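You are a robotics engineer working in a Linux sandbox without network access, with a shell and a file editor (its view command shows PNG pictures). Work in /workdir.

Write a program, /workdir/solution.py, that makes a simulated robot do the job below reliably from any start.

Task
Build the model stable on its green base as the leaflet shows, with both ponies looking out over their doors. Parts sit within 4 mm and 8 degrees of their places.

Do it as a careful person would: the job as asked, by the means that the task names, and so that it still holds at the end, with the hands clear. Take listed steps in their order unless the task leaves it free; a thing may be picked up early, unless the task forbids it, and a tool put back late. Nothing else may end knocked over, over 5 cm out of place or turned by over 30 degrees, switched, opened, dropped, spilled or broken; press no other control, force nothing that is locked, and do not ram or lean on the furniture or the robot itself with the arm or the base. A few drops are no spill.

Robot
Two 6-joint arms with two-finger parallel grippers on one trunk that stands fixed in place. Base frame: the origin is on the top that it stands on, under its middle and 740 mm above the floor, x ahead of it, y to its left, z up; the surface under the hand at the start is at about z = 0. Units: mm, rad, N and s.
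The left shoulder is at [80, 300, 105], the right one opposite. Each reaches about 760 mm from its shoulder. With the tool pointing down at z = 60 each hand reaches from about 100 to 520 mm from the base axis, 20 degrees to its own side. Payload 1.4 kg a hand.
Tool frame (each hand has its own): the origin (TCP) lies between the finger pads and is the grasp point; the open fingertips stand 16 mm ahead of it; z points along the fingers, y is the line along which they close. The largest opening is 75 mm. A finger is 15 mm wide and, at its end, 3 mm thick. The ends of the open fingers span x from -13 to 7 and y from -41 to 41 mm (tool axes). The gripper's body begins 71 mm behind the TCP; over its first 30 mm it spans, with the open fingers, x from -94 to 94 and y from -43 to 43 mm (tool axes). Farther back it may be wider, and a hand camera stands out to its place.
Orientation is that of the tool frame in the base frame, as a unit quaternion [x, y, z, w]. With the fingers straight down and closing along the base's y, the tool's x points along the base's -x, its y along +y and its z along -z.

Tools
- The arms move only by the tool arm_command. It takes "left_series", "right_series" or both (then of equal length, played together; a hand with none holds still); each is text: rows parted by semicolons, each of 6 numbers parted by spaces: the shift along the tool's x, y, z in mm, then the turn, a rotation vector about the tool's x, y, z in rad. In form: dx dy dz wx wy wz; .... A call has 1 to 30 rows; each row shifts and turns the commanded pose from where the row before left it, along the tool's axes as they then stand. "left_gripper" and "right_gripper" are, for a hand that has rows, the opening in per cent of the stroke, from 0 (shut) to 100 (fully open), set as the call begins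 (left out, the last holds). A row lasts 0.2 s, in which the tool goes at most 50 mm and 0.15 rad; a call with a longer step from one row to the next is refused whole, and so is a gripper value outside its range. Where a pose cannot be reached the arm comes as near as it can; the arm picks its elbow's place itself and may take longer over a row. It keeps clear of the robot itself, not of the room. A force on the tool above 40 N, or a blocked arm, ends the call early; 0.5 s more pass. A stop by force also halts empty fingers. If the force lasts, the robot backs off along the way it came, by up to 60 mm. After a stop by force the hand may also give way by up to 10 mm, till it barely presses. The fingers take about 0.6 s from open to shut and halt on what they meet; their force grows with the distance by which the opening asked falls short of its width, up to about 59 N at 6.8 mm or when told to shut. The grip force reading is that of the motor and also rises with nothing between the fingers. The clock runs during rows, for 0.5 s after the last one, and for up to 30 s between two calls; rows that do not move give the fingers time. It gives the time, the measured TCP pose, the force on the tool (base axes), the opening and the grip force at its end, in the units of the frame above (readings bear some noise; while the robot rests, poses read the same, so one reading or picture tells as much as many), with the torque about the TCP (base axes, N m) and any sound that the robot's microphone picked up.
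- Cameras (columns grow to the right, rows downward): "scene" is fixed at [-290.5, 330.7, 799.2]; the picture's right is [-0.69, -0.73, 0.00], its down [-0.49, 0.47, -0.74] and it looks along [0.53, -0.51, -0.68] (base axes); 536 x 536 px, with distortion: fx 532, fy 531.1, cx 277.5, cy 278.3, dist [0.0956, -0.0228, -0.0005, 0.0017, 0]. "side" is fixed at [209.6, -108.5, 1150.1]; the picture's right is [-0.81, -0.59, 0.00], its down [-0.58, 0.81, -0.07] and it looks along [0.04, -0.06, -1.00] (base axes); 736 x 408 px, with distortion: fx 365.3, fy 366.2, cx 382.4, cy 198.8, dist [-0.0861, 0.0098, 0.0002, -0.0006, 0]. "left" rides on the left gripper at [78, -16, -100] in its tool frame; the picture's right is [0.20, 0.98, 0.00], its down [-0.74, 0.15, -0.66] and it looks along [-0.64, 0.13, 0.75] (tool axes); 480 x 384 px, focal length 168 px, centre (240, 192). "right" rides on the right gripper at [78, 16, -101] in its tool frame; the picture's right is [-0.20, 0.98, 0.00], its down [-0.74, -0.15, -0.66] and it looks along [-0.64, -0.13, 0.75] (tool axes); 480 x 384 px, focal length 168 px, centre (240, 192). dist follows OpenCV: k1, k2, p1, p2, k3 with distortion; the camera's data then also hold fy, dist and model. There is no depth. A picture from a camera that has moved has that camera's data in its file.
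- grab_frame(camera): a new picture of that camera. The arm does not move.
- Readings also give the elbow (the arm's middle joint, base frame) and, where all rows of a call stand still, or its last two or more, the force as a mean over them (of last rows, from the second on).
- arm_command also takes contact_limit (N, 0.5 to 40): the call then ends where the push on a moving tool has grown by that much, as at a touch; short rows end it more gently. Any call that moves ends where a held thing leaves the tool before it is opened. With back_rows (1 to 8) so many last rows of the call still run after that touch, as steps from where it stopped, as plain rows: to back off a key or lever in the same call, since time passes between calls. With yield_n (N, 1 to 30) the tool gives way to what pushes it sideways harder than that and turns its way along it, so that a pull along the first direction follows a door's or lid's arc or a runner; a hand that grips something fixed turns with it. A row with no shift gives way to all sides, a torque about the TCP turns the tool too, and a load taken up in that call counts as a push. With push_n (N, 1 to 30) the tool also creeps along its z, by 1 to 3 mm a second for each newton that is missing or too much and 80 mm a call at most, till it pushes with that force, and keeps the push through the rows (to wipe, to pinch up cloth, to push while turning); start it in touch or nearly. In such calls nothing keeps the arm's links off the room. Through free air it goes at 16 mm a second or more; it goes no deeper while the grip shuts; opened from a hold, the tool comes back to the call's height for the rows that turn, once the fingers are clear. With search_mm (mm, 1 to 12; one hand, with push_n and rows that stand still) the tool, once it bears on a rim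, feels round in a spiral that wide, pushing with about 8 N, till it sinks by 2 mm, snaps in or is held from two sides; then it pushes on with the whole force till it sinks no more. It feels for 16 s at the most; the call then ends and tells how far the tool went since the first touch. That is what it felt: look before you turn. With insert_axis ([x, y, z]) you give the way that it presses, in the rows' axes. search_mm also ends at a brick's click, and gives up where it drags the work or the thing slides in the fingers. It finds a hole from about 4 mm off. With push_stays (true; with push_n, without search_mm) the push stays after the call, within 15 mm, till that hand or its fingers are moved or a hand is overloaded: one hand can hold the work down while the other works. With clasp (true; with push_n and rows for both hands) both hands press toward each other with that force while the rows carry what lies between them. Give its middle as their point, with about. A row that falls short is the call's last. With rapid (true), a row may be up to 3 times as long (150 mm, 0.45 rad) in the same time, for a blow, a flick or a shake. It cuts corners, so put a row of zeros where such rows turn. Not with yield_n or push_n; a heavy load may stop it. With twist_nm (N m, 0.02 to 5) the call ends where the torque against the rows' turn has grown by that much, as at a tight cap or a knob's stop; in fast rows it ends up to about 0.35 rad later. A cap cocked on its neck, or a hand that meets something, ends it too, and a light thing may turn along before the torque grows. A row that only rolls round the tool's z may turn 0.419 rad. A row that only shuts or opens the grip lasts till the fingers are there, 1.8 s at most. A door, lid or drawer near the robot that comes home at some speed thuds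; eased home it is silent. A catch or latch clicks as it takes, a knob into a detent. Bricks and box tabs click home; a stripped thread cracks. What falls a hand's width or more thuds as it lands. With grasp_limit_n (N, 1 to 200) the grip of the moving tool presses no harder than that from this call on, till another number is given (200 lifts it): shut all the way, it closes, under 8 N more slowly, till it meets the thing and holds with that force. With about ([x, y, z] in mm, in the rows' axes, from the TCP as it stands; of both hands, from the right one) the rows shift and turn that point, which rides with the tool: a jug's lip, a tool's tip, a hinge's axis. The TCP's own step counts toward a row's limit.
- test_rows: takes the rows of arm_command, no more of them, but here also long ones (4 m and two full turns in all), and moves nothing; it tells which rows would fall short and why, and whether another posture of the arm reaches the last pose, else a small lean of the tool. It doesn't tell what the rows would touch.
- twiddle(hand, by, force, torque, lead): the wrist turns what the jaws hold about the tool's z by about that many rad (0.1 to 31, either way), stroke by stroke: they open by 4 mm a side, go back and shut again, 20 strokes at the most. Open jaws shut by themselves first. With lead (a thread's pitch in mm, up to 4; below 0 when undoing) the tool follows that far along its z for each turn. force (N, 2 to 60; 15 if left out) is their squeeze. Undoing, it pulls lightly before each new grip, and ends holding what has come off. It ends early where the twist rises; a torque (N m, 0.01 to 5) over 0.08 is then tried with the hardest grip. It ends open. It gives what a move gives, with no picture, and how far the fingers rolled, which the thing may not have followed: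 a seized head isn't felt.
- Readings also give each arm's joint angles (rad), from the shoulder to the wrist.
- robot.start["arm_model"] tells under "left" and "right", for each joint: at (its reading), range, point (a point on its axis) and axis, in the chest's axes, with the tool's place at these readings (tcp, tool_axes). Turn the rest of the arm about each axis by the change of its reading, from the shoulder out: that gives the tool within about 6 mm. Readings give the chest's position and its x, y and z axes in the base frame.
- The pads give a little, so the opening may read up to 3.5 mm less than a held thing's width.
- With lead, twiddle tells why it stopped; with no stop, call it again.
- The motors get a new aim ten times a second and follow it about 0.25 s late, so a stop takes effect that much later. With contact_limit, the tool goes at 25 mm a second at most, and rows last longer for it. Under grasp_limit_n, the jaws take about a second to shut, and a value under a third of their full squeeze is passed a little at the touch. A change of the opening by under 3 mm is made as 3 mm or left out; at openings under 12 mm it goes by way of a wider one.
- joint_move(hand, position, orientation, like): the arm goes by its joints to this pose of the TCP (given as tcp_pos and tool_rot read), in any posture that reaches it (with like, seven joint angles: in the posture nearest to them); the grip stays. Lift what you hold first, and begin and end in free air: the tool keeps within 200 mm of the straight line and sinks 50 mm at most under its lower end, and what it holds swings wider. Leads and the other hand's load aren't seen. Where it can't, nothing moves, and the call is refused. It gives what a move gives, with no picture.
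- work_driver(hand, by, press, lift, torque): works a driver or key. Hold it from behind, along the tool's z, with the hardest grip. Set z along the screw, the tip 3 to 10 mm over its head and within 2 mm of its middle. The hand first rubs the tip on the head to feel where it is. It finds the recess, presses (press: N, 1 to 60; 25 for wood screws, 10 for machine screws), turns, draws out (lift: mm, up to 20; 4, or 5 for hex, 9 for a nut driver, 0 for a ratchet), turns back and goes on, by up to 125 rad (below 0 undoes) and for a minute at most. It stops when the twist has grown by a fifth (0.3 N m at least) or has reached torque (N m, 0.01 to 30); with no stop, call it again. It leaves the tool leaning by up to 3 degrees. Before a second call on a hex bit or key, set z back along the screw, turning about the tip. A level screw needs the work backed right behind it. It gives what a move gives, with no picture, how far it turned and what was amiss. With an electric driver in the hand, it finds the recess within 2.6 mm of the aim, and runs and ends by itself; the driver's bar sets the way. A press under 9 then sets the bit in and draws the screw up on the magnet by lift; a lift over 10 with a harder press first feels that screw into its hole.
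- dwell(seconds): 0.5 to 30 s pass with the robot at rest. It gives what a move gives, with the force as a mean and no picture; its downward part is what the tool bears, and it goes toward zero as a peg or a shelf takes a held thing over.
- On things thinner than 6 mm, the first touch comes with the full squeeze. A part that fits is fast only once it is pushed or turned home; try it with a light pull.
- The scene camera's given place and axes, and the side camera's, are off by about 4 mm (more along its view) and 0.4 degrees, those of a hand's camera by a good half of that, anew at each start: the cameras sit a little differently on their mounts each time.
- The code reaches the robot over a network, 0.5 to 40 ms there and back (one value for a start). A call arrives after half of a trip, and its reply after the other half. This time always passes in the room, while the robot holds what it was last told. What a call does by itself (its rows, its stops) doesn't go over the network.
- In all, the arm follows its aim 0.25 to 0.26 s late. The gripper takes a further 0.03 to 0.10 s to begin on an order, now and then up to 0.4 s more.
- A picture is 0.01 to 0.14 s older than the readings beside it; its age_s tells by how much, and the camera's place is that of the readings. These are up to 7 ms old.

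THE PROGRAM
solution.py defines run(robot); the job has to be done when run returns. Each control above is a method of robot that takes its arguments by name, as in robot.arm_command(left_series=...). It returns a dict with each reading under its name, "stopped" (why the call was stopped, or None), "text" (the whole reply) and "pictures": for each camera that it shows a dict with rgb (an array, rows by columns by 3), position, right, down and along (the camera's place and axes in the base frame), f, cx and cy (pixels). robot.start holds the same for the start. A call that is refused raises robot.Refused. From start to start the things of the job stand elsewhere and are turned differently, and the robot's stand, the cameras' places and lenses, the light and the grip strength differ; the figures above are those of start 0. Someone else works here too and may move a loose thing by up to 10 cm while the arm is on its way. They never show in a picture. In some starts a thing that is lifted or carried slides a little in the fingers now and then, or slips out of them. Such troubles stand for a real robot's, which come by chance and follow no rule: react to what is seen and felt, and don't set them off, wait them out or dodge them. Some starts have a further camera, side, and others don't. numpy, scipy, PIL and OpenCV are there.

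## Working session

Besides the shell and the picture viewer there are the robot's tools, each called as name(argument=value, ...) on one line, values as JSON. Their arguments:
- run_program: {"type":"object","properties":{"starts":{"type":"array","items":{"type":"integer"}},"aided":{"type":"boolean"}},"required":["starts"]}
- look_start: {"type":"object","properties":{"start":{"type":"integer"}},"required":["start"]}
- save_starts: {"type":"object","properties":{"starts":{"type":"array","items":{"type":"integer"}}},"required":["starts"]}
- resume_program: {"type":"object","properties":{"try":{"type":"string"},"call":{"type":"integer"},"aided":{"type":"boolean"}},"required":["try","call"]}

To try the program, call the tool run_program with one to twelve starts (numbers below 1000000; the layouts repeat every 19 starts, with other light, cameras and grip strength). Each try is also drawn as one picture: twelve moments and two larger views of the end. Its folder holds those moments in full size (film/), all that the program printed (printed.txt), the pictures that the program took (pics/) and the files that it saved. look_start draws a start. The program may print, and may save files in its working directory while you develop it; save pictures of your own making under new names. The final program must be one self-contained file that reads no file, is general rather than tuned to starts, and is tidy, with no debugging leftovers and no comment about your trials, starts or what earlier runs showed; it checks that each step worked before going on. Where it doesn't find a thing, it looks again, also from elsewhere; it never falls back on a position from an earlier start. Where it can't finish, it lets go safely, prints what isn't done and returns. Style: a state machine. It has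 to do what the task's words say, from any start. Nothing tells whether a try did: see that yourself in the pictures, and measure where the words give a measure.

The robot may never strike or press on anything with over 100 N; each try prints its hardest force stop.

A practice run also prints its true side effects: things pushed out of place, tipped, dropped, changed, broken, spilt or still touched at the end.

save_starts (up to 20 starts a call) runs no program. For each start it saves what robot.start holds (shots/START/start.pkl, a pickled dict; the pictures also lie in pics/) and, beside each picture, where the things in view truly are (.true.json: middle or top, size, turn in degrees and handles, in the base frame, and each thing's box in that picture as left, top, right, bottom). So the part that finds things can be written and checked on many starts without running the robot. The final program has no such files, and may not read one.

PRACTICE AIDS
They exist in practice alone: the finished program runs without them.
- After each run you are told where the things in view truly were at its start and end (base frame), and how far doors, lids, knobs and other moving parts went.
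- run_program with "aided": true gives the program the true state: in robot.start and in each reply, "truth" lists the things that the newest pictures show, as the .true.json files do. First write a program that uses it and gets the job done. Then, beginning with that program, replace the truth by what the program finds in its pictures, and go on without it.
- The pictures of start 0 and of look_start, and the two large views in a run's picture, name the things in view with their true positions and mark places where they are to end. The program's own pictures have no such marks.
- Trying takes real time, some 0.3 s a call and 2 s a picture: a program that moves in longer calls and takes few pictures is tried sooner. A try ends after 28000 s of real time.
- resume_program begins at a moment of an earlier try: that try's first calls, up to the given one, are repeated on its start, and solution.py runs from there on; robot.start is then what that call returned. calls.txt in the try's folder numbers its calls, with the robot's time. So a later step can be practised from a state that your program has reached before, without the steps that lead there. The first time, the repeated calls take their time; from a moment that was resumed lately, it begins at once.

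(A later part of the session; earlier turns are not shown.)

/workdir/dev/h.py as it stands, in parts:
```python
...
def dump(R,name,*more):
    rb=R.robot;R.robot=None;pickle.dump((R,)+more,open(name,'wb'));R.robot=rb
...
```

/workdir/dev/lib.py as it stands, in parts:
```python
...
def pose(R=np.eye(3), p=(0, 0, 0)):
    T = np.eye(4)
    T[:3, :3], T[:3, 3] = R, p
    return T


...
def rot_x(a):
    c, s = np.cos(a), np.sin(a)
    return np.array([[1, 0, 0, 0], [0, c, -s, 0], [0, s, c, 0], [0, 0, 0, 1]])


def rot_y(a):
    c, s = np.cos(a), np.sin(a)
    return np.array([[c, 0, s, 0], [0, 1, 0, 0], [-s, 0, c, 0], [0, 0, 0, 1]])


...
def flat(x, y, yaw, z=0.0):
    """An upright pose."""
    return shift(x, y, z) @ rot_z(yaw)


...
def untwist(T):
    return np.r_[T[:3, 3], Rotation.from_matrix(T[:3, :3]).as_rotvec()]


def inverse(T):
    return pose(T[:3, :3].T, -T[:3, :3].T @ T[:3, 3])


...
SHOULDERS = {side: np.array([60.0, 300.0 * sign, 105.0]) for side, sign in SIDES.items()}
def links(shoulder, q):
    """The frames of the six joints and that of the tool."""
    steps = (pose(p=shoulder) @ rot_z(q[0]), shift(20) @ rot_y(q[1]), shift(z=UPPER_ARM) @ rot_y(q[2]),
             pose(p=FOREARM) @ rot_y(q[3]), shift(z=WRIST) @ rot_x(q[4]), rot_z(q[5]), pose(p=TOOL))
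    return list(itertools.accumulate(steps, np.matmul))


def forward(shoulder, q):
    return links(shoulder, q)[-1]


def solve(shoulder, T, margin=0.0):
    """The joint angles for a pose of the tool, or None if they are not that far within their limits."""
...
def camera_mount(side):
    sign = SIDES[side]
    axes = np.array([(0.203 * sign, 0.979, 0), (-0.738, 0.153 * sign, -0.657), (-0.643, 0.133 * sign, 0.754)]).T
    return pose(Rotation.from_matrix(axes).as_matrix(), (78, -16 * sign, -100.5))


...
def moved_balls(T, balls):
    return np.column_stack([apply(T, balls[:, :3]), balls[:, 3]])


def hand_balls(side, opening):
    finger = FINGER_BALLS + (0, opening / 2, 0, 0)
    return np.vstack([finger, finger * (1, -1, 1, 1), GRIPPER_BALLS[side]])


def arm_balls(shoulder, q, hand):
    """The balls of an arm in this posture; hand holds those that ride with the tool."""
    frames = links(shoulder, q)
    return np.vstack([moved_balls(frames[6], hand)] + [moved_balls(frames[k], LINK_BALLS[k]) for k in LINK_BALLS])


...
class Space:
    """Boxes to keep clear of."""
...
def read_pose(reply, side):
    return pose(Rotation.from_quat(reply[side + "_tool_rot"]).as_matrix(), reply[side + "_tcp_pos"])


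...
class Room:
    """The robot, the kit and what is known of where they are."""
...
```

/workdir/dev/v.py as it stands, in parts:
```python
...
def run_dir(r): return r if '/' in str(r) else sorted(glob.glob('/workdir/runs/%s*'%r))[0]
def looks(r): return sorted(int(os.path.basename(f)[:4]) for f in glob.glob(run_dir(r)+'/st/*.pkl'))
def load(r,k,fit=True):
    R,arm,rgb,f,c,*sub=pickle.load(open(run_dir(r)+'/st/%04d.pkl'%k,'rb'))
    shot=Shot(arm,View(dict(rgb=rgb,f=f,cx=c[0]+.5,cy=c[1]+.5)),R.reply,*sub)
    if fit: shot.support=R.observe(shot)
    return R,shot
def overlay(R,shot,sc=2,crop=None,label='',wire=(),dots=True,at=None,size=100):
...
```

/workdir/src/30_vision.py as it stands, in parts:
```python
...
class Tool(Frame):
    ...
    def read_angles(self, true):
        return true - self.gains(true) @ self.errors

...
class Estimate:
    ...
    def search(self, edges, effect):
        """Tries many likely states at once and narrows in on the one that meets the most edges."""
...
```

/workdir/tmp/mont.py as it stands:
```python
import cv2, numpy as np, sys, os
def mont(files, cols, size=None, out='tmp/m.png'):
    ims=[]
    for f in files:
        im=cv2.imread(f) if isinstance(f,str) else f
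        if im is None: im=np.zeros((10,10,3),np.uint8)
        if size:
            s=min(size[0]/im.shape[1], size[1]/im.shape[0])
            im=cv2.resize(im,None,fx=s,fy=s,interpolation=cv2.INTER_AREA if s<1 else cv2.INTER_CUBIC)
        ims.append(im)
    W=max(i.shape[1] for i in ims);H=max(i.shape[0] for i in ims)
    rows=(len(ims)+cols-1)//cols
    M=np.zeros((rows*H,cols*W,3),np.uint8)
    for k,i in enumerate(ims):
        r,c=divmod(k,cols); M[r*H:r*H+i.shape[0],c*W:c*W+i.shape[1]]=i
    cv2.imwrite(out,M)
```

```bash
cd /workdir; for s in 101 104 107 111; do echo == $s; grep -n -B6 -A6 "STOP" runs/026_start$s/log.txt | cut -c1-330 | head -40; done; ls -la runs/026_start101 | head -8; du -sh runs; df -h /workdir | tail -1
```

```text
== 101
18-70 in hand trough [-0.0 -0.1 -0.8 0.2 0.3 -0.2] 97 57 opening 21.3
19-70 > place
20-70 signs [-1.0 -1.0]
21-74 refit trough 0.65 0.67
22-74 hold [4.5 -0.3 25.0 -179.0 0.3 16.0]
23-76 hover [3.9 3.0 5.7 1.7] [15.9 -6.8 0.4]
24:77 STOP None right hand out of reach, approached as far as the arm can: row 3 (row 3: the arm would meet the robot's body; short by 3.0 mm and 0.0 rad) right joints allow a turn about the tool's z of: [0.0, -1.92]
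25-78 dip [3.1 3.3 0.6 2.0] [15.9 -6.7 0.3]
26:79 STOP None right hand out of reach, approached as far as the arm can: row 1 (row 1: the arm would meet the robot's body; short by 3.0 mm and 0.017 rad) right joints allow a turn about the tool's z of: [0.0, -1.92]
27-80 push [3.1 3.4 0.5 2.0] [15.9 -6.6 0.3]
28:81 STOP None right hand out of reach, approached as far as the arm can: row 1 (row 1: the arm would meet the robot's body; short by 13.0 mm and 0.017 rad) right joints allow a turn about the tool's z of: [0.0, -1.92]
29-82 righted [3.1 3.4 0.4 2.0] [15.9 -6.6 0.3]
30-82 RETRY
31-82 failed [3.1 3.4 0.4 2.0] [15.9 -6.6 0.3]
32-84 refit trough 0.57 0.54
33-84 hold [4.3 -0.4 25.3 -179.0 0.3 15.8]
34-86 hover [3.4 4.7 5.7 3.1] [15.8 -6.4 -0.0]
35:87 STOP None right hand out of reach, approached as far as the arm can: row 1 (row 1: the arm would meet the robot's body; short by 3.0 mm and 0.017 rad) right joints allow a turn about the tool's z of: [0.0, -1.92]
36-88 dip [3.7 4.8 3.2 3.2] [15.9 -6.4 0.0]
37-90 push [-2.8 0.3 -2.0 -1.4] [15.4 -6.0 -0.3]
38-92 righted [-1.8 0.1 -4.3 0.0] [-0.5 0.9 -0.1]
39-94 lower [-1.4 0.5 -4.8 0.2] [-0.5 0.5 -0.3]
40-98 left trough [-0.2 0.4 -0.2 -0.2 -0.3 -0.0] 83 68
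41-98 > choose
== 104
15-65 take trough [1.4 -0.1 1.5 -0.1 0.4 0.4]
16-67 take trough [-1.2 -0.8 -0.6 0.0 -0.3 -0.2]
17-69 opening 21.3
18-71 in hand trough [-1.2 -0.4 -1.3 0.2 0.5 -0.3] 93 57 opening 21.3
19-71 > place
20-71 signs [1.0 1.0]
21:74 STOP None right hand out of reach, approached as far as the arm can: row 10 (row 10: the arm would meet the robot's body; short by 5.0 mm and 0.017 rad) right joints allow a turn about the tool's z of: [0.0, -1.92]
22-75 refit trough 0.64 0.64
23-75 hold [3.6 -0.6 24.2 -0.4 -169.3 -0.5]
24:76 STOP None right hand out of reach, approached as far as the arm can: row 1 (row 1: the arm would meet the robot's body; short by 7.0 mm and 0.017 rad) right joints allow a turn about the tool's z of: [0.0, -1.92]
25-77 hover [1.1 11.0 25.0 -8.0] [-16.1 6.8 -1.4]
26:78 STOP None right hand out of reach, approached as far as the arm can: row 1 (row 1: the arm would meet the robot's body; short by 9.0 mm and 0.017 rad) right joints allow a turn about the tool's z of: [0.0, -1.92]
27-79 hover [1.2 10.9 25.0 -8.0] [-16.2 6.8 -1.4]
28:80 STOP None right hand out of reach, approached as far as the arm can: row 1 (row 1: the arm would meet the robot's body; short by 11.0 mm and 0.035 rad) right joints allow a turn about the tool's z of: [0.0, -1.92]
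29-81 hover [1.2 10.9 24.9 -8.0] [-16.2 6.8 -1.4]
30:82 STOP None right hand out of reach, approached as far as the arm can: row 1 (row 1: the arm would meet the robot's body; short by 12.0 mm and 0.035 rad) right joints allow a turn about the tool's z of: [0.0, -1.92]
31-83 hover [1.2 10.9 24.8 -8.0] [-16.3 6.8 -1.4]
32:84 STOP None right hand out of reach, approached as far as the arm can: row 1 (row 1: the arm would meet the robot's body; short by 14.0 mm and 0.035 rad) right joints allow a turn about the tool's z of: [0.0, -1.92]
33-85 hover [1.2 10.9 24.8 -8.0] [-16.3 6.8 -1.4]
34:86 STOP None right hand out of reach, approached as far as the arm can: row 1 (row 1: the arm would meet the robot's body; short by 15.0 mm and 0.035 rad) right joints allow a turn about the tool's z of: [0.0, -1.92]
35-87 dip [1.3 10.9 24.7 -7.9] [-16.4 6.8 -1.4]
36:88 STOP None right hand out of reach, approached as far as the arm can: row 1 (row 1: the arm would meet the robot's body; short by 14.0 mm and 0.052 rad) right joints allow a turn about the tool's z of: [0.0, -1.92]
37-89 push [1.3 10.9 24.7 -7.9] [-16.4 6.8 -1.4]
38-89 RETRY
39-89 failed [1.3 10.9 24.7 -7.9] [-16.4 6.8 -1.4]
40-91 refit trough 0.68 0.67
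41-91 hold [3.6 -0.7 24.2 -0.2 -169.2 -1.1]
42:92 STOP None right hand out of reach, approached as far as the arm can: row 1 (row 1: the arm would meet the robot's body; short by 16.0 mm and 0.035 rad) right joints allow a turn about the tool's z of: [0.0, -1.92]
43-93 hover [-0.8 10.6 30.8 -7.8] [-17.1 4.7 -1.4]
44:94 STOP None right hand out of reach, approached as far as the arm can: row 1 (row 1: the arm would meet the robot's body; short by 17.0 mm and 0.017 rad) right joints allow a turn about the tool's z of: [0.0, -1.92]
45-95 hover [-0.7 10.5 30.8 -7.8] [-17.1 4.7 -1.4]
46:96 STOP None right hand out of reach, approached as far as the arm can: row 1 (row 1: the arm would meet the robot's body; short by 18.0 mm and 0.017 rad) right joints allow a turn about the tool's z of: [0.0, -1.92]
47-97 hover [-0.7 10.5 30.8 -7.8] [-17.2 4.7 -1.4]
48:98 STOP None right hand out of reach, approached as far as the arm can: row 1 (row 1: the arm would meet the robot's body; short by 19.0 mm and 0.017 rad) right joints allow a turn about the tool's z of: [0.0, -1.92]
49-99 hover [-0.7 10.5 30.7 -7.8] [-17.2 4.6 -1.4]
50:100 STOP None right hand out of reach, approached as far as the arm can: row 1 (row 1: the arm would meet the robot's body; short by 20.0 mm and 0.035 rad) right joints allow a turn about the tool's z of: [0.0, -1.92]
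51-101 hover [-0.7 10.5 30.7 -7.7] [-17.3 4.6 -1.4]
52:102 STOP None right hand out of reach, approached as far as the arm can: row 1 (row 1: the arm would meet the robot's body; short by 21.0 mm and 0.035 rad) right joints allow a turn about the tool's z of: [0.0, -1.92]
53-103 dip [-0.7 10.5 30.7 -7.7] [-17.3 4.6 -1.4]
54:104 STOP None right hand out of reach, approached as far as the arm can: row 1 (row 1: the arm would meet the robot's body; short by 21.0 mm and 0.052 rad) right joints allow a turn about the tool's z of: [0.0, -1.92]
== 107
213-411 take post [3.5 -1.0 5.5 0.7 1.1 -0.4]
214-413 take post [2.9 0.3 4.5 0.6 0.8 -0.1]
215-415 opening 17.3
216-417 in hand post [-3.5 0.0 -4.7 -0.4 -1.3 0.0] 100 97 opening 17.3
217-417 > place
218-417 signs [-1.0 1.0]
219:420 STOP None right hand out of reach, approached as far as the arm can: row 11 (row 11: the arm would meet the robot's body; short by 4.0 mm and 0.017 rad) right joints allow a turn about the tool's z of: [0.0, -1.745]
220-421 refit post 0.83 0.85
221-421 hold [20.8 0.4 67.3 117.1 -116.9 -18.9]
222:422 STOP None right hand out of reach, approached as far as the arm can: row 1 (row 1: the arm would meet the robot's body; short by 6.0 mm and 0.017 rad) right joints allow a turn about the tool's z of: [0.0, -1.745]
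223-423 hover [5.3 3.6 21.6 -2.7] [-16.0 -16.0 -1.7]
224:424 STOP None right hand out of reach, approached as far as the arm can: row 1 (row 1: the arm would meet the robot's body; short by 8.0 mm and 0.017 rad) right joints allow a turn about the tool's z of: [0.0, -1.745]
225-425 hover [5.4 3.7 21.4 -2.8] [-16.1 -16.1 -1.8]
226:426 STOP None right hand out of reach, approached as far as the arm can: row 1 (row 1: the arm would meet the robot's body; short by 8.0 mm and 0.017 rad) right joints allow a turn about the tool's z of: [0.0, -1.745]
227-427 hover [5.4 3.7 21.4 -2.9] [-16.1 -16.1 -1.9]
228:428 STOP None right hand out of reach, approached as far as the arm can: row 1 (row 1: the arm would meet the robot's body; short by 9.0 mm and 0.035 rad) right joints allow a turn about the tool's z of: [0.0, -1.745]
229-429 hover [5.4 3.8 21.4 -3.0] [-16.2 -16.1 -1.9]
230:430 STOP None right hand out of reach, approached as far as the arm can: row 1 (row 1: the arm would meet the robot's body; short by 10.0 mm and 0.035 rad) right joints allow a turn about the tool's z of: [0.0, -1.745]
231-431 hover [5.4 3.8 21.4 -3.0] [-16.2 -16.1 -2.0]
232:432 STOP None right hand out of reach, approached as far as the arm can: row 1 (row 1: the arm would meet the robot's body; short by 13.0 mm and 0.035 rad) right joints allow a turn about the tool's z of: [0.0, -1.745]
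233-433 dip [5.4 3.9 21.4 -3.1] [-16.3 -16.1 -2.0]
234:434 STOP None right hand out of reach, approached as far as the arm can: row 1 (row 1: the arm would meet the robot's body; short by 12.0 mm and 0.017 rad) right joints allow a turn about the tool's z of: [0.0, -1.745]
235-435 push [5.4 3.9 21.4 -3.1] [-16.3 -16.2 -2.1]
236-435 RETRY
237-435 failed [5.4 3.9 21.4 -3.1] [-16.3 -16.2 -2.1]
238-437 refit post 0.88 0.86
239-437 hold [20.9 0.3 67.1 117.4 -116.2 -19.4]
240:438 STOP None right hand out of reach, approached as far as the arm can: row 1 (row 1: the arm would meet the robot's body; short by 7.0 mm and 0.017 rad) right joints allow a turn about the tool's z of: [0.0, -1.745]
241-439 hover [6.9 7.4 21.9 -6.2] [-16.4 -16.7 -0.6]
242:440 STOP None right hand out of reach, approached as far as the arm can: row 1 (row 1: the arm would meet the robot's body; short by 17.0 mm and 0.052 rad) right joints allow a turn about the tool's z of: [0.0, -1.745]
243-441 hover [6.8 7.5 21.9 -6.2] [-16.6 -16.7 -0.7]
244:442 STOP None right hand out of reach, approached as far as the arm can: row 1 (row 1: the arm would meet the robot's body; short by 17.0 mm and 0.07 rad) right joints allow a turn about the tool's z of: [0.0, -1.745]
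245-443 hover [6.8 7.5 21.8 -6.3] [-16.6 -16.7 -0.7]
246:444 STOP None right hand out of reach, approached as far as the arm can: row 1 (row 1: the arm would meet the robot's body; short by 19.0 mm and 0.07 rad) right joints allow a turn about the tool's z of: [0.0, -1.745]
247-445 hover [6.8 7.6 21.9 -6.3] [-16.7 -16.7 -0.8]
248:446 STOP None right hand out of reach, approached as far as the arm can: row 1 (row 1: the arm would meet the robot's body; short by 21.0 mm and 0.07 rad) right joints allow a turn about the tool's z of: [0.0, -1.745]
249-447 hover [6.8 7.6 21.9 -6.4] [-16.7 -16.7 -0.8]
250:448 STOP None right hand out of reach, approached as far as the arm can: row 1 (row 1: the arm would meet the robot's body; short by 16.0 mm and 0.0 rad) right joints allow a turn about the tool's z of: [0.0, -1.745]
251-449 dip [6.8 7.7 22.0 -6.4] [-16.8 -16.7 -0.8]
252:450 STOP None right hand out of reach, approached as far as the arm can: row 1 (row 1: the arm would meet the robot's body; short by 16.0 mm and 0.017 rad) right joints allow a turn about the tool's z of: [0.0, -1.745]
== 111
47-118 lower [-0.4 -0.3 -2.7 0.0] [-0.2 0.1 0.2]
48-122 left brown pony [0.6 0.1 0.4 0.0 0.0 0.0] 32 31
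49-122 > choose
50-124 inspect grey pony 60 8
51-124 ===== grey pony [55.0 25.0] right True [-4.0 0.0 47.0 -0.0 -180.0 -0.0] 2.01
52-124 > pick
53:126 STOP None right hand out of reach, approached as far as the arm can: row 23 (row 23: the arm would meet the robot's body; short by 2.0 mm and 0.052 rad) right joints allow a turn about the tool's z of: [1.396, 0.0]
54:128 STOP None right hand out of reach, approached as far as the arm can: row 1 (row 1: the arm would meet the robot's body; short by 7.0 mm and 0.07 rad) right joints allow a turn about the tool's z of: [1.396, 0.0]
55-129 take grey pony [3.4 -0.0 -3.2 0.8 0.8 4.1]
56:130 STOP None right hand out of reach, approached as far as the arm can: row 1 (row 1: the arm would meet the robot's body; short by 12.0 mm and 0.052 rad) right joints allow a turn about the tool's z of: [1.396, 0.0]
57-131 take grey pony [3.4 0.1 -23.1 0.8 0.8 4.1]
58:132 STOP None right hand out of reach, approached as far as the arm can: row 1 (row 1: the arm would meet the robot's body; short by 12.0 mm and 0.035 rad) right joints allow a turn about the tool's z of: [1.396, 0.0]
59-133 take grey pony [3.4 0.1 -43.1 0.8 0.8 4.2]
60-135 opening 0.0
61-135 CRASH Traceback (most recent call last):
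62-  File "/workdir/dev/h.py", line 61, in drive
63-    state=job.step(state) if hasattr(job,'step') else state()
64-                                                      ~~~~~^^
total 30664
drwxr-xr-x  5 agent agent    4096 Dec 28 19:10 .
drwxr-xr-x 59 agent agent    4096 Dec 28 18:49 ..
-rw-r--r--  1 agent agent   12363 Jan  1  1970 calls.txt
-rw-r--r--  1 agent agent 3522361 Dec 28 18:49 ck0_0.0.pkl
-rw-r--r--  1 agent agent  651197 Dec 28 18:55 ck100_171.6.pkl
-rw-r--r--  1 agent agent  651207 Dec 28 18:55 ck113_183.4.pkl
-rw-r--r--  1 agent agent  651200 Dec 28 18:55 ck124_197.9.pkl
5.4G	runs
/dev/vda        252G  6.9G   75G   9% /
```

```bash
cd /workdir; ./r - <<'E'
from v import *
np.set_printoptions(precision=2)
for r,k in (('026_start101',78),('026_start104',75),('026_start107',421),('026_start111',129)):
    R,shot=load(r,k,False);a=shot.arm
    q=a.tool.angles;F=links(SHOULDERS[a.side],q)
    print(r,q,'tcp',F[6][:3,3]-SHOULDERS[a.side],'wrist',F[4][:3,3]-SHOULDERS[a.side],'cam',(F[6]@camera_mount(a.side))[:3,3]-SHOULDERS[a.side])
    print(R.reply['right_joint angles'])
E
cat dev/x.py
```

```text
026_start101 [ 0.61 -0.32  2.42  0.91  0.25 -0.28] tcp [166.85  53.01 -58.27] wrist [153.96 108.52 104.04] cam [81.48 15.33 29.66]
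[0.614, -0.318, 0.0, 2.424, 0.906, 1.819, -0.284]
026_start104 [ 0.63 -0.38  2.36  1.01  0.24 -0.2 ] tcp [160.35  57.19 -34.31] wrist [147.85 107.35 129.77] cam [71.03 21.88 50.63]
[0.628, -0.375, 0.0, 2.356, 1.014, 1.81, -0.201]
026_start107 [ 1.06 -0.52  2.29  1.29  0.27 -0.06] tcp [98.21 79.09  3.16] wrist [ 71.92 128.03 165.96] cam [22.8  21.99 89.72]
[1.059, -0.522, 0.0, 2.29, 1.286, 1.841, -0.059]
026_start111 [-0.1  -0.72  2.43  1.39  0.   -1.6 ] tcp [102.6  -55.35 -15.68] wrist [ 99.1  -10.24 150.29] cam [  77.02 -131.26   84.44]
[-0.103, -0.721, 0.0, 2.429, 1.393, 1.574, -1.602]
import pickle, time
from k import *
class X:
    def __init__(s,robot):
        s.robot=robot;s.r=robot.start;s.C={h:tcp(s.r,h) for h in SIDE};s.log=[]
    def send(s,h,path,**kw):
        path=[P for A,B in zip([s.C[h]]+path[:-1],path) for P in line_path(A,B,48,.145)]
        rows=rows_for(s.C[h],path)
        for i in range(0,len(rows),30):
            s.r=s.robot.arm_command(**{h+'_series':fmt(rows[i:i+30])},**kw)
            if s.r['stopped'] or 'out of reach' in s.r['text']:
                print('STOP',s.r['stopped'],[l for l in s.r['text'].split('\n') if 'reach' in l]);s.C[h]=tcp(s.r,h);return False
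        s.C[h]=path[-1];return True
    def jgo(s,h,T,**kw):
        return s.send(h,joint_path(h,ik(h,s.C[h]),ik(h,T))+[T],**kw)
    def lgo(s,h,T,mm=40,**kw):
        return s.send(h,line_path(s.C[h],T,mm)+[T],**kw)
    def snap(s,h,tag='',cam=None):
        p=s.robot.grab_frame(camera=cam or h)['pictures'][cam or h]
        s.log.append(dict(h=h,cam=cam or h,tag=tag,pic=p,r={k:v for k,v in s.r.items() if k not in('pictures',)},C=s.C[h].copy()))
        E=inv(s.C[h])@tcp(s.r,h)
        print(len(s.log)-1,tag,h,np.round(s.C[h][:3,3]),np.round(tcp(s.r,h)[:3,3]-s.C[h][:3,3],1),np.round(np.degrees(rotvec(E[:3,:3])),2),s.r[h+'_wrist_force'])
    def save(s): pickle.dump(s.log,open('log.pkl','wb'))
def look_pose(h,cam,target,zmin=140,aim=(240,110),prefer=None):
    M=mount(h);d=np.array(target,float)-cam;d/=np.linalg.norm(d)
    r=np.array([(aim[0]-240)/167.6,(aim[1]-192)/167.6,1]);r/=np.linalg.norm(r)
    ax=np.cross(r,d);R0=rot(ax/np.linalg.norm(ax)*np.arccos(r@d));best=None
    pts=np.array([[0,45,18],[0,-45,18],[30,60,-71],[30,-60,-71],[-90,60,-71],[-90,-60,-71],[95,0,-90],[-44,0,-240]])
    for a in np.radians(np.arange(0,360,5)):
        T=pose(rot(d*a)@R0,cam)@inv(M);m=margin(h,ik(h,T))
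        if m>0.05 and apply(T,pts)[:,2].min()>zmin:
            sc=min(m,.3)-T[2,2]*.3
            if best is None or sc>best[0]: best=(sc,T)
    return None if best is None else best[1]
```

```bash
cd /workdir; cp solution.py tmp/stub.py; cat > solution.py <<'E'
import sys
sys.path.insert(0,'/workdir/dev')
from h import *
def run(robot):
    rng=np.random.default_rng(0);out=[]
    for n in range(500):
        side='right' if n%4 else 'left';S=SHOULDERS[side]
        q0=read_angles(robot.start,side);T0=read_pose(robot.start,side)
        while True:
            if n%5==0: # toward the trunk
                p=np.array([rng.uniform(0,80),rng.uniform(-60,60),rng.uniform(30,250)])
            else:
                b=rng.uniform(-1.5,1.5);r=rng.uniform(20,110);p=S*[1,1,0]+[r*np.cos(b),r*np.sin(b),rng.uniform(20,260)]
            w=p-S
            T=flat(p[0],p[1],np.arctan2(w[1],w[0])+rng.uniform(-2,2)*rng.random(),p[2])@rot_y(np.pi-rng.uniform(-.3,.9))@rot_x(rng.normal()*.2)
            q=solve(S,T,.03)
            if q is not None: break
        qs=[q0+(q-q0)*t for t in np.r_[np.linspace(0,.55,5)[1:],np.linspace(.55,1,27)[1:]]]
        Ts=[T0]+[forward(S,x) for x in qs]
        series=';'.join(' '.join('%.5f'%v for v in untwist(inverse(A)@B)) for A,B in zip(Ts,Ts[1:]))
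        try: r=robot.test_rows(**{side+'_series':series});text=r['text']
        except robot.Refused as e: text='REFUSED '+str(e)
        out.append((side,qs,text))
        if n<4: print(text[:600])
    pickle.dump(out,open('map.pkl','wb'))
E
```

```text
(no output)
```

run_program(starts=[0])

```text
start 0: the program ran to its end; ended at 14 s after 500 calls; force stops 0; side effects: none; picture: runs/027_start0/film.png
truly, at the start (base frame, mm): stable base middle [253.0, -212.0, 8.0], turned 2.0 degrees; grooved post middle [440.0, 147.0, 64.0], turned -87.0 degrees; grooved post middle [443.0, 100.0, 64.0], turned -87.0 degrees; grooved post middle [446.0, 52.0, 64.0], turned -87.0 degrees; grooved post middle [448.0, 4.0, 64.0], turned -87.0 degrees; grooved post middle [451.0, -44.0, 64.0], turned -87.0 degrees; grooved post middle [454.0, -92.0, 64.0], turned -87.0 degrees; red wall middle [263.0, 182.0, 55.0], turned -9.0 degrees; red wall middle [257.0, 143.0, 55.0], turned -9.0 degrees; red wall middle [250.0, 105.0, 55.0], turned -9.0 degrees; red wall middle [244.0, 66.0, 55.0], turned -9.0 degrees; stall divider middle [238.0, 28.0, 55.0], turned -9.0 degrees; green half door middle [231.0, -11.0, 33.0], turned -9.0 degrees; green half door middle [225.0, -49.0, 33.0], turned -9.0 degrees; brown pony middle [75.0, -598.0, 39.0], turned 6.0 degrees; grey pony middle [120.0, -403.0, 39.0], turned 29.0 degrees
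truly, at the end (base frame, mm): stable base middle [253.0, -212.0, 8.0], turned 2.0 degrees; grooved post middle [440.0, 147.0, 64.0], turned -87.0 degrees; grooved post middle [443.0, 100.0, 64.0], turned -87.0 degrees; grooved post middle [446.0, 52.0, 64.0], turned -87.0 degrees; grooved post middle [448.0, 4.0, 64.0], turned -87.0 degrees; grooved post middle [451.0, -44.0, 64.0], turned -87.0 degrees; grooved post middle [454.0, -92.0, 64.0], turned -87.0 degrees; red wall middle [263.0, 182.0, 55.0], turned -9.0 degrees; red wall middle [257.0, 143.0, 55.0], turned -9.0 degrees; red wall middle [250.0, 105.0, 55.0], turned -9.0 degrees; red wall middle [244.0, 66.0, 55.0], turned -9.0 degrees; stall divider middle [238.0, 28.0, 55.0], turned -9.0 degrees; green half door middle [231.0, -11.0, 33.0], turned -9.0 degrees; green half door middle [225.0, -49.0, 33.0], turned -9.0 degrees; brown pony middle [75.0, -598.0, 39.0], turned 6.0 degrees; grey pony middle [120.0, -403.0, 39.0], turned 29.0 degrees
every row is in reach
right hand would fall short: row 25, 26, 27, 28, 29, 30 (row 25: the arm would meet the robot's body; short by 7.0 mm and 0.017 rad; no clear posture reaches the last pose from here)
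every row is in reach
every row is in reach
```

```bash
cd /workdir; cp tmp/stub.py solution.py; cat > tmp/m1.py <<'E'
from v import *
import re,collections
M=pickle.load(open('runs/027_start0/map.pkl','rb'))
c=collections.Counter(re.sub(r'[\d.,-]+','',t)[:400].replace('  ','') for _,_,t in M)
for k,v in c.most_common(12): print(v,k)
free=[];hit=[]
for side,qs,t in M:
    m=re.search(r'\(row (\d+): ([^;]*);',t)
    if m and 'body' in m.group(2):
        k=int(m.group(1))-1;hit.append((side,qs[k],qs[k-1]))
        free+=[(side,q) for q in qs[max(k-3,0):k]]
    elif 'every' in t: free+=[(side,q) for q in qs[-6:]]
print(len(hit),len(free))
pickle.dump((hit,free),open('tmp/selfhit.pkl','wb'))
def gaps(side,q):
    S=SHOULDERS[side];F=links(S,q);H=moved_balls(F[6],hand_balls(side,75));A=arm_balls(S,q,hand_balls(side,75))
    def seg(B,a,b):
        t=np.clip((B[:,:3]-a)@(b-a)/((b-a)@(b-a)),0,1);d=norm(B[:,:3]-a-t[:,None]*(b-a),axis=1)-B[:,3];return d.min(),d.argmin(),t[d.argmin()]
    return seg(H,S*[1,1,0],S),seg(H,F[1][:3,3],F[2][:3,3]),seg(A,np.zeros(3),np.array([0,0,650.]))
G=np.array([np.ravel(gaps(s,q)) for s,q,_ in hit]);Fr=np.array([np.ravel(gaps(s,q)) for s,q in free])
import matplotlib
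E
./r tmp/m1.py 2>&1 | tail -12
```

```text
53 right hand would fall short: row(row : the arm would meet the robot's body; short bymm andrad; no clear posture reaches the last pose from here; it does with the tool turned by [] rad about the base axes)
36 left hand would fall short: row(row : the arm would meet the robot's body; short bymm andrad; no clear posture reaches the last pose from here)
35 right hand would fall short: row (row : the arm would meet the robot's body; short bymm andrad; no clear posture reaches the last pose from here; it does with the tool turned by [] rad about the base axes)
32 left hand would fall short: row (row : the arm would meet the robot's body; short bymm andrad; no clear posture reaches the last pose from here)
16 left hand would fall short: row(row : the arm would meet the robot's body; short bymm andrad; no clear posture reaches the last pose from here; it does with the tool turned by [] rad about the base axes)
8 left hand would fall short: row (row : the arm would meet the robot's body; short bymm andrad; no clear posture reaches the last pose from here; it does with the tool turned by [] rad about the base axes)
1 right hand would fall short: row(row : the arm would meet the robot's body; short bymm andrad; another posture of the arm reaches the last pose)
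385 1845
Traceback (most recent call last):
  File "/workdir/tmp/m1.py", line 21, in <module>
    import matplotlib
ModuleNotFoundError: No module named 'matplotlib'
```

```bash
cd /workdir; sed -i '$d' tmp/m1.py; sed -i 's/^for k,v in c.most.*$//' tmp/m1.py; cat >> tmp/m1.py <<'E'
for j,n in enumerate(('shoulder','upper','trunk')):
    print(n,'free pct',np.percentile(Fr[:,3*j],[0,1,5,20]))
D=G[:,::3]-[45,35,35];w=D.argmin(1)
for j,n in enumerate(('shoulder','upper','trunk')):
    m=w==j;print(n,m.sum(),np.percentile(G[m,3*j],[0,5,50,90,95,99,100]))
    o=np.argsort(-G[:,3*j]*m)[:8];print(G[o])
print(len(hand_balls('right',75)),2*len(FINGER_BALLS))
E
./r tmp/m1.py 2>&1 | tail -42
```

```text
385 1845
shoulder free pct [42.4 53.9 61.4 69.8]
upper free pct [25.3 27.3 29.5 34.7]
trunk free pct [-36.8 -19.3   1.5  42.9]
shoulder 10 [40.5 40.6 48.7 53.9 56.7 59.  59.6]
[[ 59.6  47.    1.   52.4  47.    0.  145.  102.    0.4]
 [ 53.2  98.    1.   45.   98.    0.  237.9  98.    0.2]
 [ 53.1  57.    1.   44.   54.    0.   73.3 102.    0.4]
 [ 52.1   0.    0.6  42.2  17.    0.  206.7 102.    0.5]
 [ 50.2  98.    1.   41.9  98.    0.  226.9 102.    0.5]
 [ 47.2  34.    0.2  41.8  63.    0.  216.   98.    0.2]
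 [ 45.4  98.    1.   37.9  98.    0.1 206.4 110.    0.4]
 [ 43.5  98.    1.   37.7  98.    0.1 211.  102.    0.4]]
upper 310 [22.3 24.1 31.  45.9 46.8 61.5 71.5]
[[ 94.   34.    0.5  71.5  98.    0.3 124.8  67.    0.2]
 [ 86.8  57.    1.   67.2  57.    0.  167.2 102.    0.5]
 [ 79.4  34.    0.5  62.3  98.    0.3 135.2 110.    0.3]
 [ 81.4  23.    1.   61.5  20.    0.   66.6 110.    0.3]
 [ 92.7   0.    0.6  60.6  98.    0.3 122.7 110.    0.3]
 [ 76.1  60.    1.   56.4  60.    0.   92.7 110.    0.3]
 [ 72.   98.    1.   53.7  98.    0.1 200.5 102.    0.5]
 [ 67.7  29.    1.   48.1  29.    0.  201.7 102.    0.5]]
trunk 65 [-37.4 -25.9  -1.3  24.4  29.9  33.   34.6]
[[228.9  98.    1.  162.   98.    0.5  34.6  29.    0.2]
 [133.2  98.    0.7 117.   98.    0.   32.1  32.    0.2]
 [135.7  98.    1.  116.2  98.    0.   30.9   2.    0.1]
 [255.3  98.    1.  142.5  98.    0.8  30.1 104.    0.5]
 [231.9  98.    1.  153.9  98.    0.6  29.3   0.    0.1]
 [184.2  98.    0.8 165.3  98.    0.   28.5  29.    0.2]
 [252.2  63.    1.  191.2  98.    0.6  25.2  98.    0.3]
 [161.9  98.    1.  142.1  98.    0.   23.3  30.    0.2]]
99 68
```

```bash
cd /workdir; cat >> tmp/m1.py <<'E'
print('----')
np.set_printoptions(precision=2)
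for i,(s,q,_) in enumerate(hit):
    if G[i,3]>47 and G[i,6]>35:
        F=links(SHOULDERS[s],q);print(s,q,F[6][:3,3].round(),(F[6]@camera_mount(s))[:3,3].round(),F[4][:3,3].round(),G[i,::3].round())
for b in (98,):
  m=(G[:,4]==b)&(G[:,3]<47);print('camera',np.percentile(G[m,3],[0,10,50,90,100]),np.percentile(Fr[Fr[:,4]==b,3],[0,1,10]))
  m=(G[:,4]!=b)&(G[:,3]<47);print('other',np.percentile(G[m,3],[0,10,50,90,100]),np.percentile(Fr[Fr[:,4]!=b,3],[0,1,10]))
for r,k in (('026_start101',78),('026_start104',75),('026_start107',421),('026_start111',129)):
    R,shot=load(r,k,False);a=shot.arm;print(np.ravel(gaps(a.side,a.tool.angles)))
E
./r tmp/m1.py 2>&1 | sed -n '/----/,$p'
```

```text
----
right [-0.11 -0.49  2.51  1.32  0.4   0.77] [ 120. -343.   56.] [ 101. -240.  131.] [ 188. -314.  212.] [ 61.  48. 231.]
right [-1.12 -0.48  2.44  1.29 -0.28 -0.87] [ 113. -378.   63.] [  22. -363.  152.] [ 121. -426.  228.] [ 64.  47. 164.]
right [ 1.36 -0.28  2.41  1.28  0.44  1.58] [ 117. -188.   44.] [  12. -133.   95.] [  96. -137.  207.] [76. 56. 93.]
right [-1.51 -0.29  2.32  1.23 -0.21  0.11] [ 107. -417.   74.] [ 106. -353.  186.] [  70. -481.  230.] [ 89.  47. 205.]
right [-1.52 -0.45  2.38  1.21 -0.07  0.5 ] [  98. -414.   73.] [ 140. -352.  177.] [  68. -455.  238.] [ 87.  67. 167.]
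right [-0.74 -0.9   2.37  1.48  0.35  0.75] [  89. -365.  111.] [ 109. -255.  173.] [ 108. -344.  280.] [ 60.  52. 145.]
left [-1.16 -0.12  2.27  1.27 -0.03  0.6 ] [138. 198.  62.] [146. 248. 180.] [142. 112. 211.] [ 94.  72. 125.]
right [-0.73 -0.39  2.45  1.2  -0.17 -1.17] [ 139. -387.   46.] [  60. -425.  139.] [ 176. -403.  213.] [ 68.  48. 202.]
right [-1.9  -0.54  2.43  1.25 -0.18  0.49] [  77. -409.   78.] [ 127. -360.  186.] [  17. -429.  237.] [ 68.  48. 169.]
left [ 0.85 -0.36  2.42  1.16 -0.16 -0.43] [128. 389.  53.] [138. 306. 149.] [169. 424. 216.] [ 72.  54. 201.]
right [ 1.16 -0.14  2.35  1.26  0.04  0.39] [  90. -204.   54.] [  34. -213.  169.] [ 137. -124.  199.] [ 79.  62. 135.]
left [-0.51 -0.88  2.34  1.42  0.26  0.83] [132. 247. 118.] [ 93. 350. 183.] [124. 264. 289.] [ 62.  48. 194.]
left [ 0.21 -0.72  2.34  1.39  0.19  0.72] [150. 316. 105.] [ 59. 356. 187.] [160. 321. 277.] [ 64.  48. 236.]
right [ 1.21 -0.29  2.32  1.25  0.06 -0.54] [ 134. -199.   71.] [ 131. -263.  183.] [ 124. -131.  229.] [ 93.  61. 123.]
right [ 1.46 -0.3   2.34  1.27  0.07 -0.73] [ 113. -192.   71.] [ 140. -245.  184.] [  79. -127.  227.] [81. 62. 67.]
camera [22.35 24.33 28.01 38.58 46.93] [25.26 27.13 30.81]
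other [39.91 41.61 44.07 46.45 46.85] [42.91 44.84 48.22]
[ 63.44  98.     1.    45.44  98.     0.08 238.08 106.     0.47]
[ 67.11  98.     1.    43.93  98.     0.14 236.01 106.     0.5 ]
[ 78.79  98.     1.    30.18  98.     0.31 160.3  110.     0.43]
[ 52.3   25.     1.    34.37  22.     0.   247.28 100.     0.36]
```

```bash
cd /workdir; cat >> tmp/m1.py <<'E'
print('====')
def boxgap(side,q,half):
    S=SHOULDERS[side];F=links(S,q);H=moved_balls(F[6],hand_balls(side,75))
    return Space([(pose(p=S*[1,1,0]),np.array(half))]).gap(H)
m=np.nonzero((G[:,3]>47)&(G[:,6]>35))[0]
for half in ([40,100,5],[40,100,30],[40,100,50],[40,100,70],[40,100,90]):
    print(half,np.round([boxgap(*hit[i][:2],half) for i in m]),np.percentile([boxgap(s,q,half) for s,q in free],[0,.3,1,3]))
E
./r tmp/m1.py 2>&1 | sed -n '/====/,$p'
```

```text
====
[40, 100, 5] [45. 34. 35. 47. 50. 88. 46. 37. 50. 39. 33. 95. 91. 51. 52.] [ 4.74 21.18 30.82 41.98]
[40, 100, 30] [27. 12. 13. 23. 25. 65. 21. 19. 25. 14. 15. 70. 67. 26. 27.] [ 2.49 11.14 16.8  23.5 ]
[40, 100, 50] [ 7. 10.  3.  7.  5. 47.  1. 16.  5. -4. 11. 50. 50.  6.  7.] [-3.83  2.63  7.16 11.17]
[40, 100, 70] [-13.  10.  -3.   6.  -9.  28.  -4.  14. -15.  -5.  11.  30.  35.  -7. -13.] [-12.17  -9.02  -5.61   0.36]
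[40, 100, 90] [-15.  10. -11.   6. -10.   8.  -7.  12. -24.  -5.  11.  10.  27.  -9. -19.] [-21.21 -19.69 -15.86  -9.11]
```

```bash
cd /workdir; cat tmp/s2.py; grep -n "refit\|sticks" runs/026_start101/log.txt | tail -12;  grep -n "refit\|sticks" runs/026_start102/log.txt | tail -8
```

```text
from v import *
Room.note=lambda *a:0
def seek(R,shot):
    arm=shot.arm;t=arm.held;back=inverse(arm.camera.world)
    root=adjoint(inverse(t.local))[:,[0,2,4]]*(3,3,.06)
    d,s1,s0=match_outline(shot.view,t.shape,back@t.world,[(f.shape,back@f.world) for f in arm.fingers],root,R.estimate.random)
    return d,s1,s0
if __name__=='__main__':
  for r in sys.argv[1:]:
    L={int(l.split()[0]):l.split()[1] for l in open(run_dir(r)+'/log.txt') if l[0].isdigit() and l.split()[1] in('hold','in','righted')}
    t0=time.time();n=0
    for k in looks(r):
        if L.get(k)!='hold': continue
        R,shot=load(r,k,False);t=shot.arm.held;n+=1
        d,s1,s0=seek(R,shot);t.local0=t.local;e0=err(r,k,R,t).split('|')[-1][9:];t.local=t.local@twist(d);x=true_of(r,k,t)
        if s1-s0>.02 or norm(d[:3])>2: print(r[-3:],k,t.name,'%.2f %.2f'%(s0,s1),fmt(d*[1,1,1,57,57,57]),e0,'->',err(r,k,R,t).split('|')[-1][9:],'tilt %.1f'%(lean(t.world)/DEG),x and x[0]['tilt'])
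    print(n,(time.time()-t0)/n)
95:185 refit grey pony 0.36 0.87
114:217 refit post 0.92 0.93
133:251 refit post 0.90 0.90
153:289 refit post 0.91 0.94
172:325 refit post 0.93 0.93
192:363 refit post 0.80 0.90
213:401 refit post 0.90 0.90
232:435 refit post 0.81 0.84
252:473 refit divider 0.69 0.69
273:512 refit wall 0.53 0.53
295:    raise Trouble(f"the {self.thing.name} sticks")
296:lib.Trouble: the wall sticks
217:409 refit post 0.93 0.93
236:442 refit divider 0.67 0.68
257:479 refit wall 0.82 0.83
281:521 refit wall 0.78 0.84
302:561 refit wall 0.68 0.81
322:596 refit wall 0.61 0.59
346:    raise Trouble(f"the {self.thing.name} sticks")
347:lib.Trouble: the wall sticks
```

```bash
cd /workdir; ./r - <<'E'
from v import *
ims=[]
for r,k in (('026_start101',512),('026_start102',596),('026_start102',561),('026_start102',521)):
    R,shot=load(r,k,False);t=shot.arm.held
    ims.append(overlay(R,shot,2,(90,0,300,270),'%s %d'%(r[-3:],k),wire=[t],dots=False))
mont(ims,2)
E
./r tmp/s2.py 026_start101 026_start102
```

```text
101 116 brown pony 0.61 0.61 [-1.5 -0.0 2.0 0.0 1.2 0.0]  [-1.0 2.4 -1.4] 0.8 ->  [-1.3 1.9 0.4] 0.8 tilt 2.0 1
101 142 brown pony 0.80 0.88 [-1.0 0.0 -2.6 0.0 7.2 0.0]  [-0.7 0.5 -2.3] 0.0 ->  [-3.4 3.8 -5.5] -0.7 tilt 12.0 13
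101 152 brown pony 0.88 0.96 [-2.1 -0.0 1.4 -0.0 0.8 0.0]  [-1.7 0.9 1.5] -0.1 ->  [-0.5 -0.1 2.8] -0.1 tilt 1.3 2
101 185 grey pony 0.85 0.89 [1.1 0.0 3.1 0.0 0.6 -0.0]  [-1.4 -0.6 0.3] -0.5 ->  [-2.8 -0.4 3.4] -0.5 tilt 13.5 12
101 363 post 0.86 0.91 [-4.5 -0.0 -4.1 0.0 3.8 -0.0]  [-0.1 -3.9 3.7] -2.1 ->  [0.2 -2.6 -0.4] -2.7 tilt 19.9 22
101 512 wall 0.85 0.95 [3.4 0.0 -6.6 0.0 -2.3 0.0]  [0.2 -3.1 5.5] -0.6 ->  [1.5 -4.3 -1.0] -0.6 tilt 5.7 5
15 0.1054502010345459
102 107 brown pony 0.90 0.90 [1.8 -0.0 2.1 0.0 2.9 -0.0]  [4.2 1.8 -1.9] -0.6 ->  [0.8 3.0 0.1] -0.9 tilt 13.2 14
102 263 post 0.93 0.96 [-3.3 -0.1 -2.9 -0.0 1.4 0.0]  [1.6 1.0 1.9] -1.5 ->  [3.3 0.1 -1.0] -1.5 tilt 2.1 2
102 336 post 0.96 0.98 [-0.9 0.0 -1.1 -0.0 0.3 0.0]  [2.5 -1.1 1.1] -3.0 ->  [2.8 -0.9 -0.0] -3.0 tilt 22.1 23
102 596 wall 0.88 0.86 [4.2 -0.2 -9.8 0.0 -3.3 0.1]  [0.8 -0.1 8.9] -0.9 ->  [1.9 1.6 -0.9] -0.8 tilt 6.8 8
19 0.09499359130859375
```

View /workdir/tmp/m.png

```text
The path /workdir/tmp/m.png does not exist. Please provide a valid path.
```

```bash
cd /workdir; ./r - <<'E'
from v import *
ims=[]
for r,k in (('026_start101',512),('026_start102',596),('026_start102',561),('026_start102',521)):
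    R,shot=load(r,k,False);t=shot.arm.held
    ims.append(overlay(R,shot,2,(90,0,300,270),'%s %d'%(r[-3:],k),wire=[t],dots=False))
mont(ims,2)
E
```

```text
(no output)
```

View /workdir/tmp/m.png

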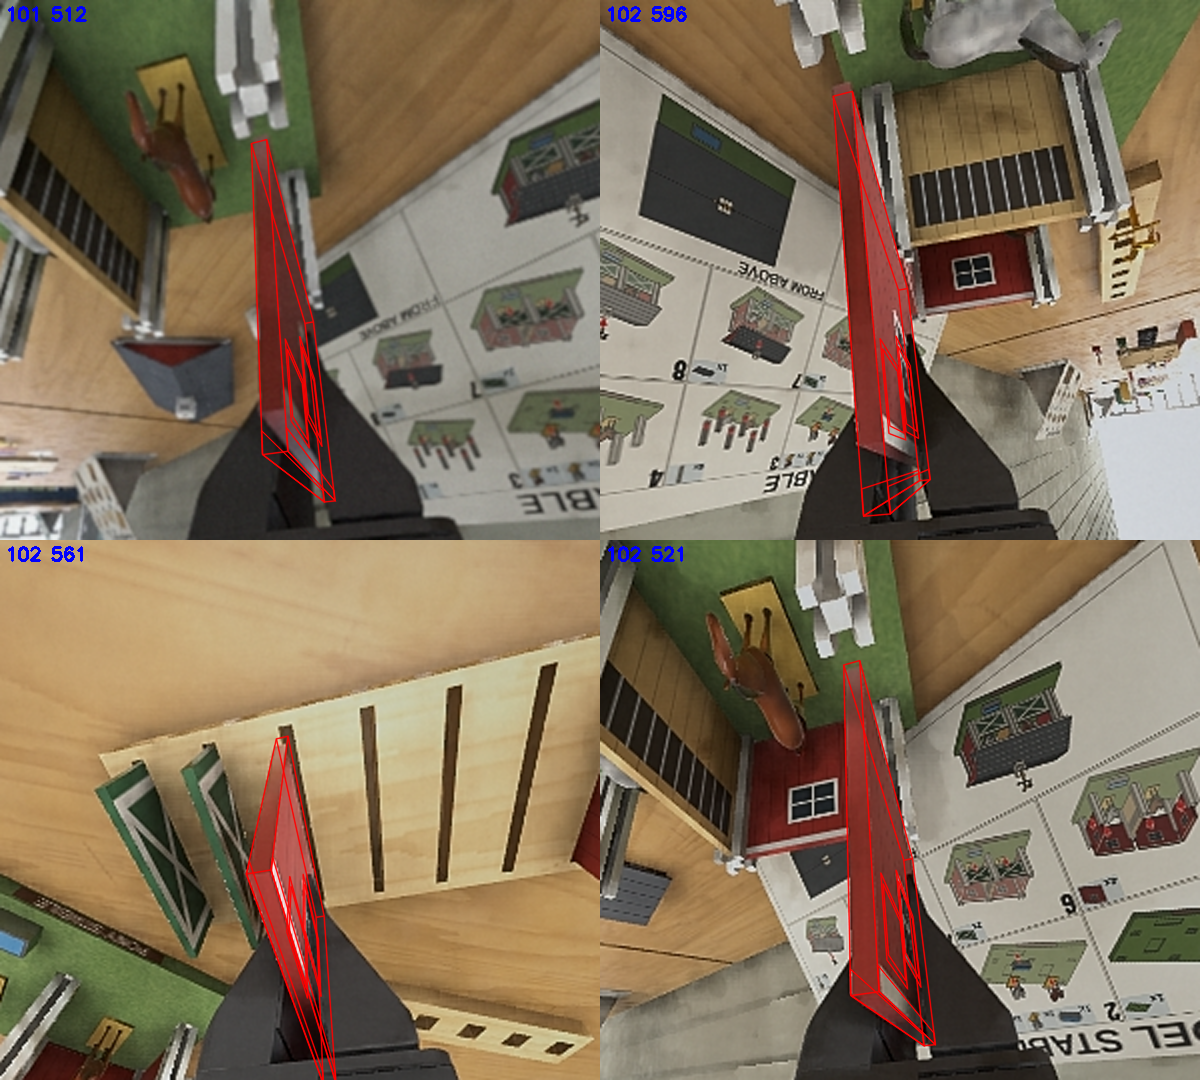

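```bash
cd /workdir; cat > tmp/s3.py <<'E'
# synthetic slides: test set
from v import *
Room.note=lambda *a:0
out=[]
for r in ['026_start101','026_start102','026_start106','026_start108','026_start109','026_start107','025_start2','024_start4']:
    L={int(l.split()[0]):l.split()[1] for l in open(run_dir(r)+'/log.txt') if l[0].isdigit() and l.split()[1] in('hold',)}
    seen=set()
    for k in looks(r):
        if L.get(k)!='hold': continue
        R,shot=load(r,k,False);t=shot.arm.held
        key=(t.name,id(t) if 0 else R.things.index(t))
        if key in seen or (t.name=='post' and sum(s[0]=='post' for s in seen)>1): continue
        seen.add(key);out.append((r,k,t.name))
print(len(out),out)
pickle.dump(out,open('tmp/holds.pkl','wb'))
E
./r tmp/s3.py
```

```text
53 [('026_start101', 74, 'trough'), ('026_start101', 116, 'brown pony'), ('026_start101', 185, 'grey pony'), ('026_start101', 217, 'post'), ('026_start101', 251, 'post'), ('026_start101', 473, 'divider'), ('026_start101', 512, 'wall'), ('026_start102', 74, 'trough'), ('026_start102', 107, 'brown pony'), ('026_start102', 143, 'grey pony'), ('026_start102', 175, 'post'), ('026_start102', 243, 'post'), ('026_start102', 442, 'divider'), ('026_start102', 479, 'wall'), ('026_start102', 521, 'wall'), ('026_start102', 561, 'wall'), ('026_start106', 75, 'trough'), ('026_start106', 107, 'brown pony'), ('026_start106', 139, 'grey pony'), ('026_start106', 171, 'post'), ('026_start106', 206, 'post'), ('026_start106', 465, 'divider'), ('026_start106', 504, 'wall'), ('026_start106', 546, 'wall'), ('026_start106', 588, 'wall'), ('026_start106', 664, 'wall'), ('026_start106', 739, 'door'), ('026_start106', 780, 'door'), ('026_start106', 821, 'roof'), ('026_start106', 858, 'vane'), ('026_start108', 74, 'trough'), ('026_start108',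 106, 'brown pony'), ('026_start108', 177, 'grey pony'), ('026_start108', 237, 'post'), ('026_start108', 271, 'post'), ('026_start108', 458, 'divider'), ('026_start108', 497, 'wall'), ('026_start108', 542, 'wall'), ('026_start108', 582, 'wall'), ('026_start108', 624, 'wall'), ('026_start108', 667, 'door'), ('026_start108', 712, 'door'), ('026_start109', 73, 'trough'), ('026_start109', 109, 'brown pony'), ('026_start109', 144, 'grey pony'), ('026_start107', 74, 'trough'), ('026_start107', 106, 'grey pony'), ('026_start107', 138, 'brown pony'), ('026_start107', 200, 'post'), ('026_start107', 232, 'post'), ('025_start2', 691, 'roof'), ('025_start2', 731, 'vane'), ('024_start4', 687, 'roof')]
```

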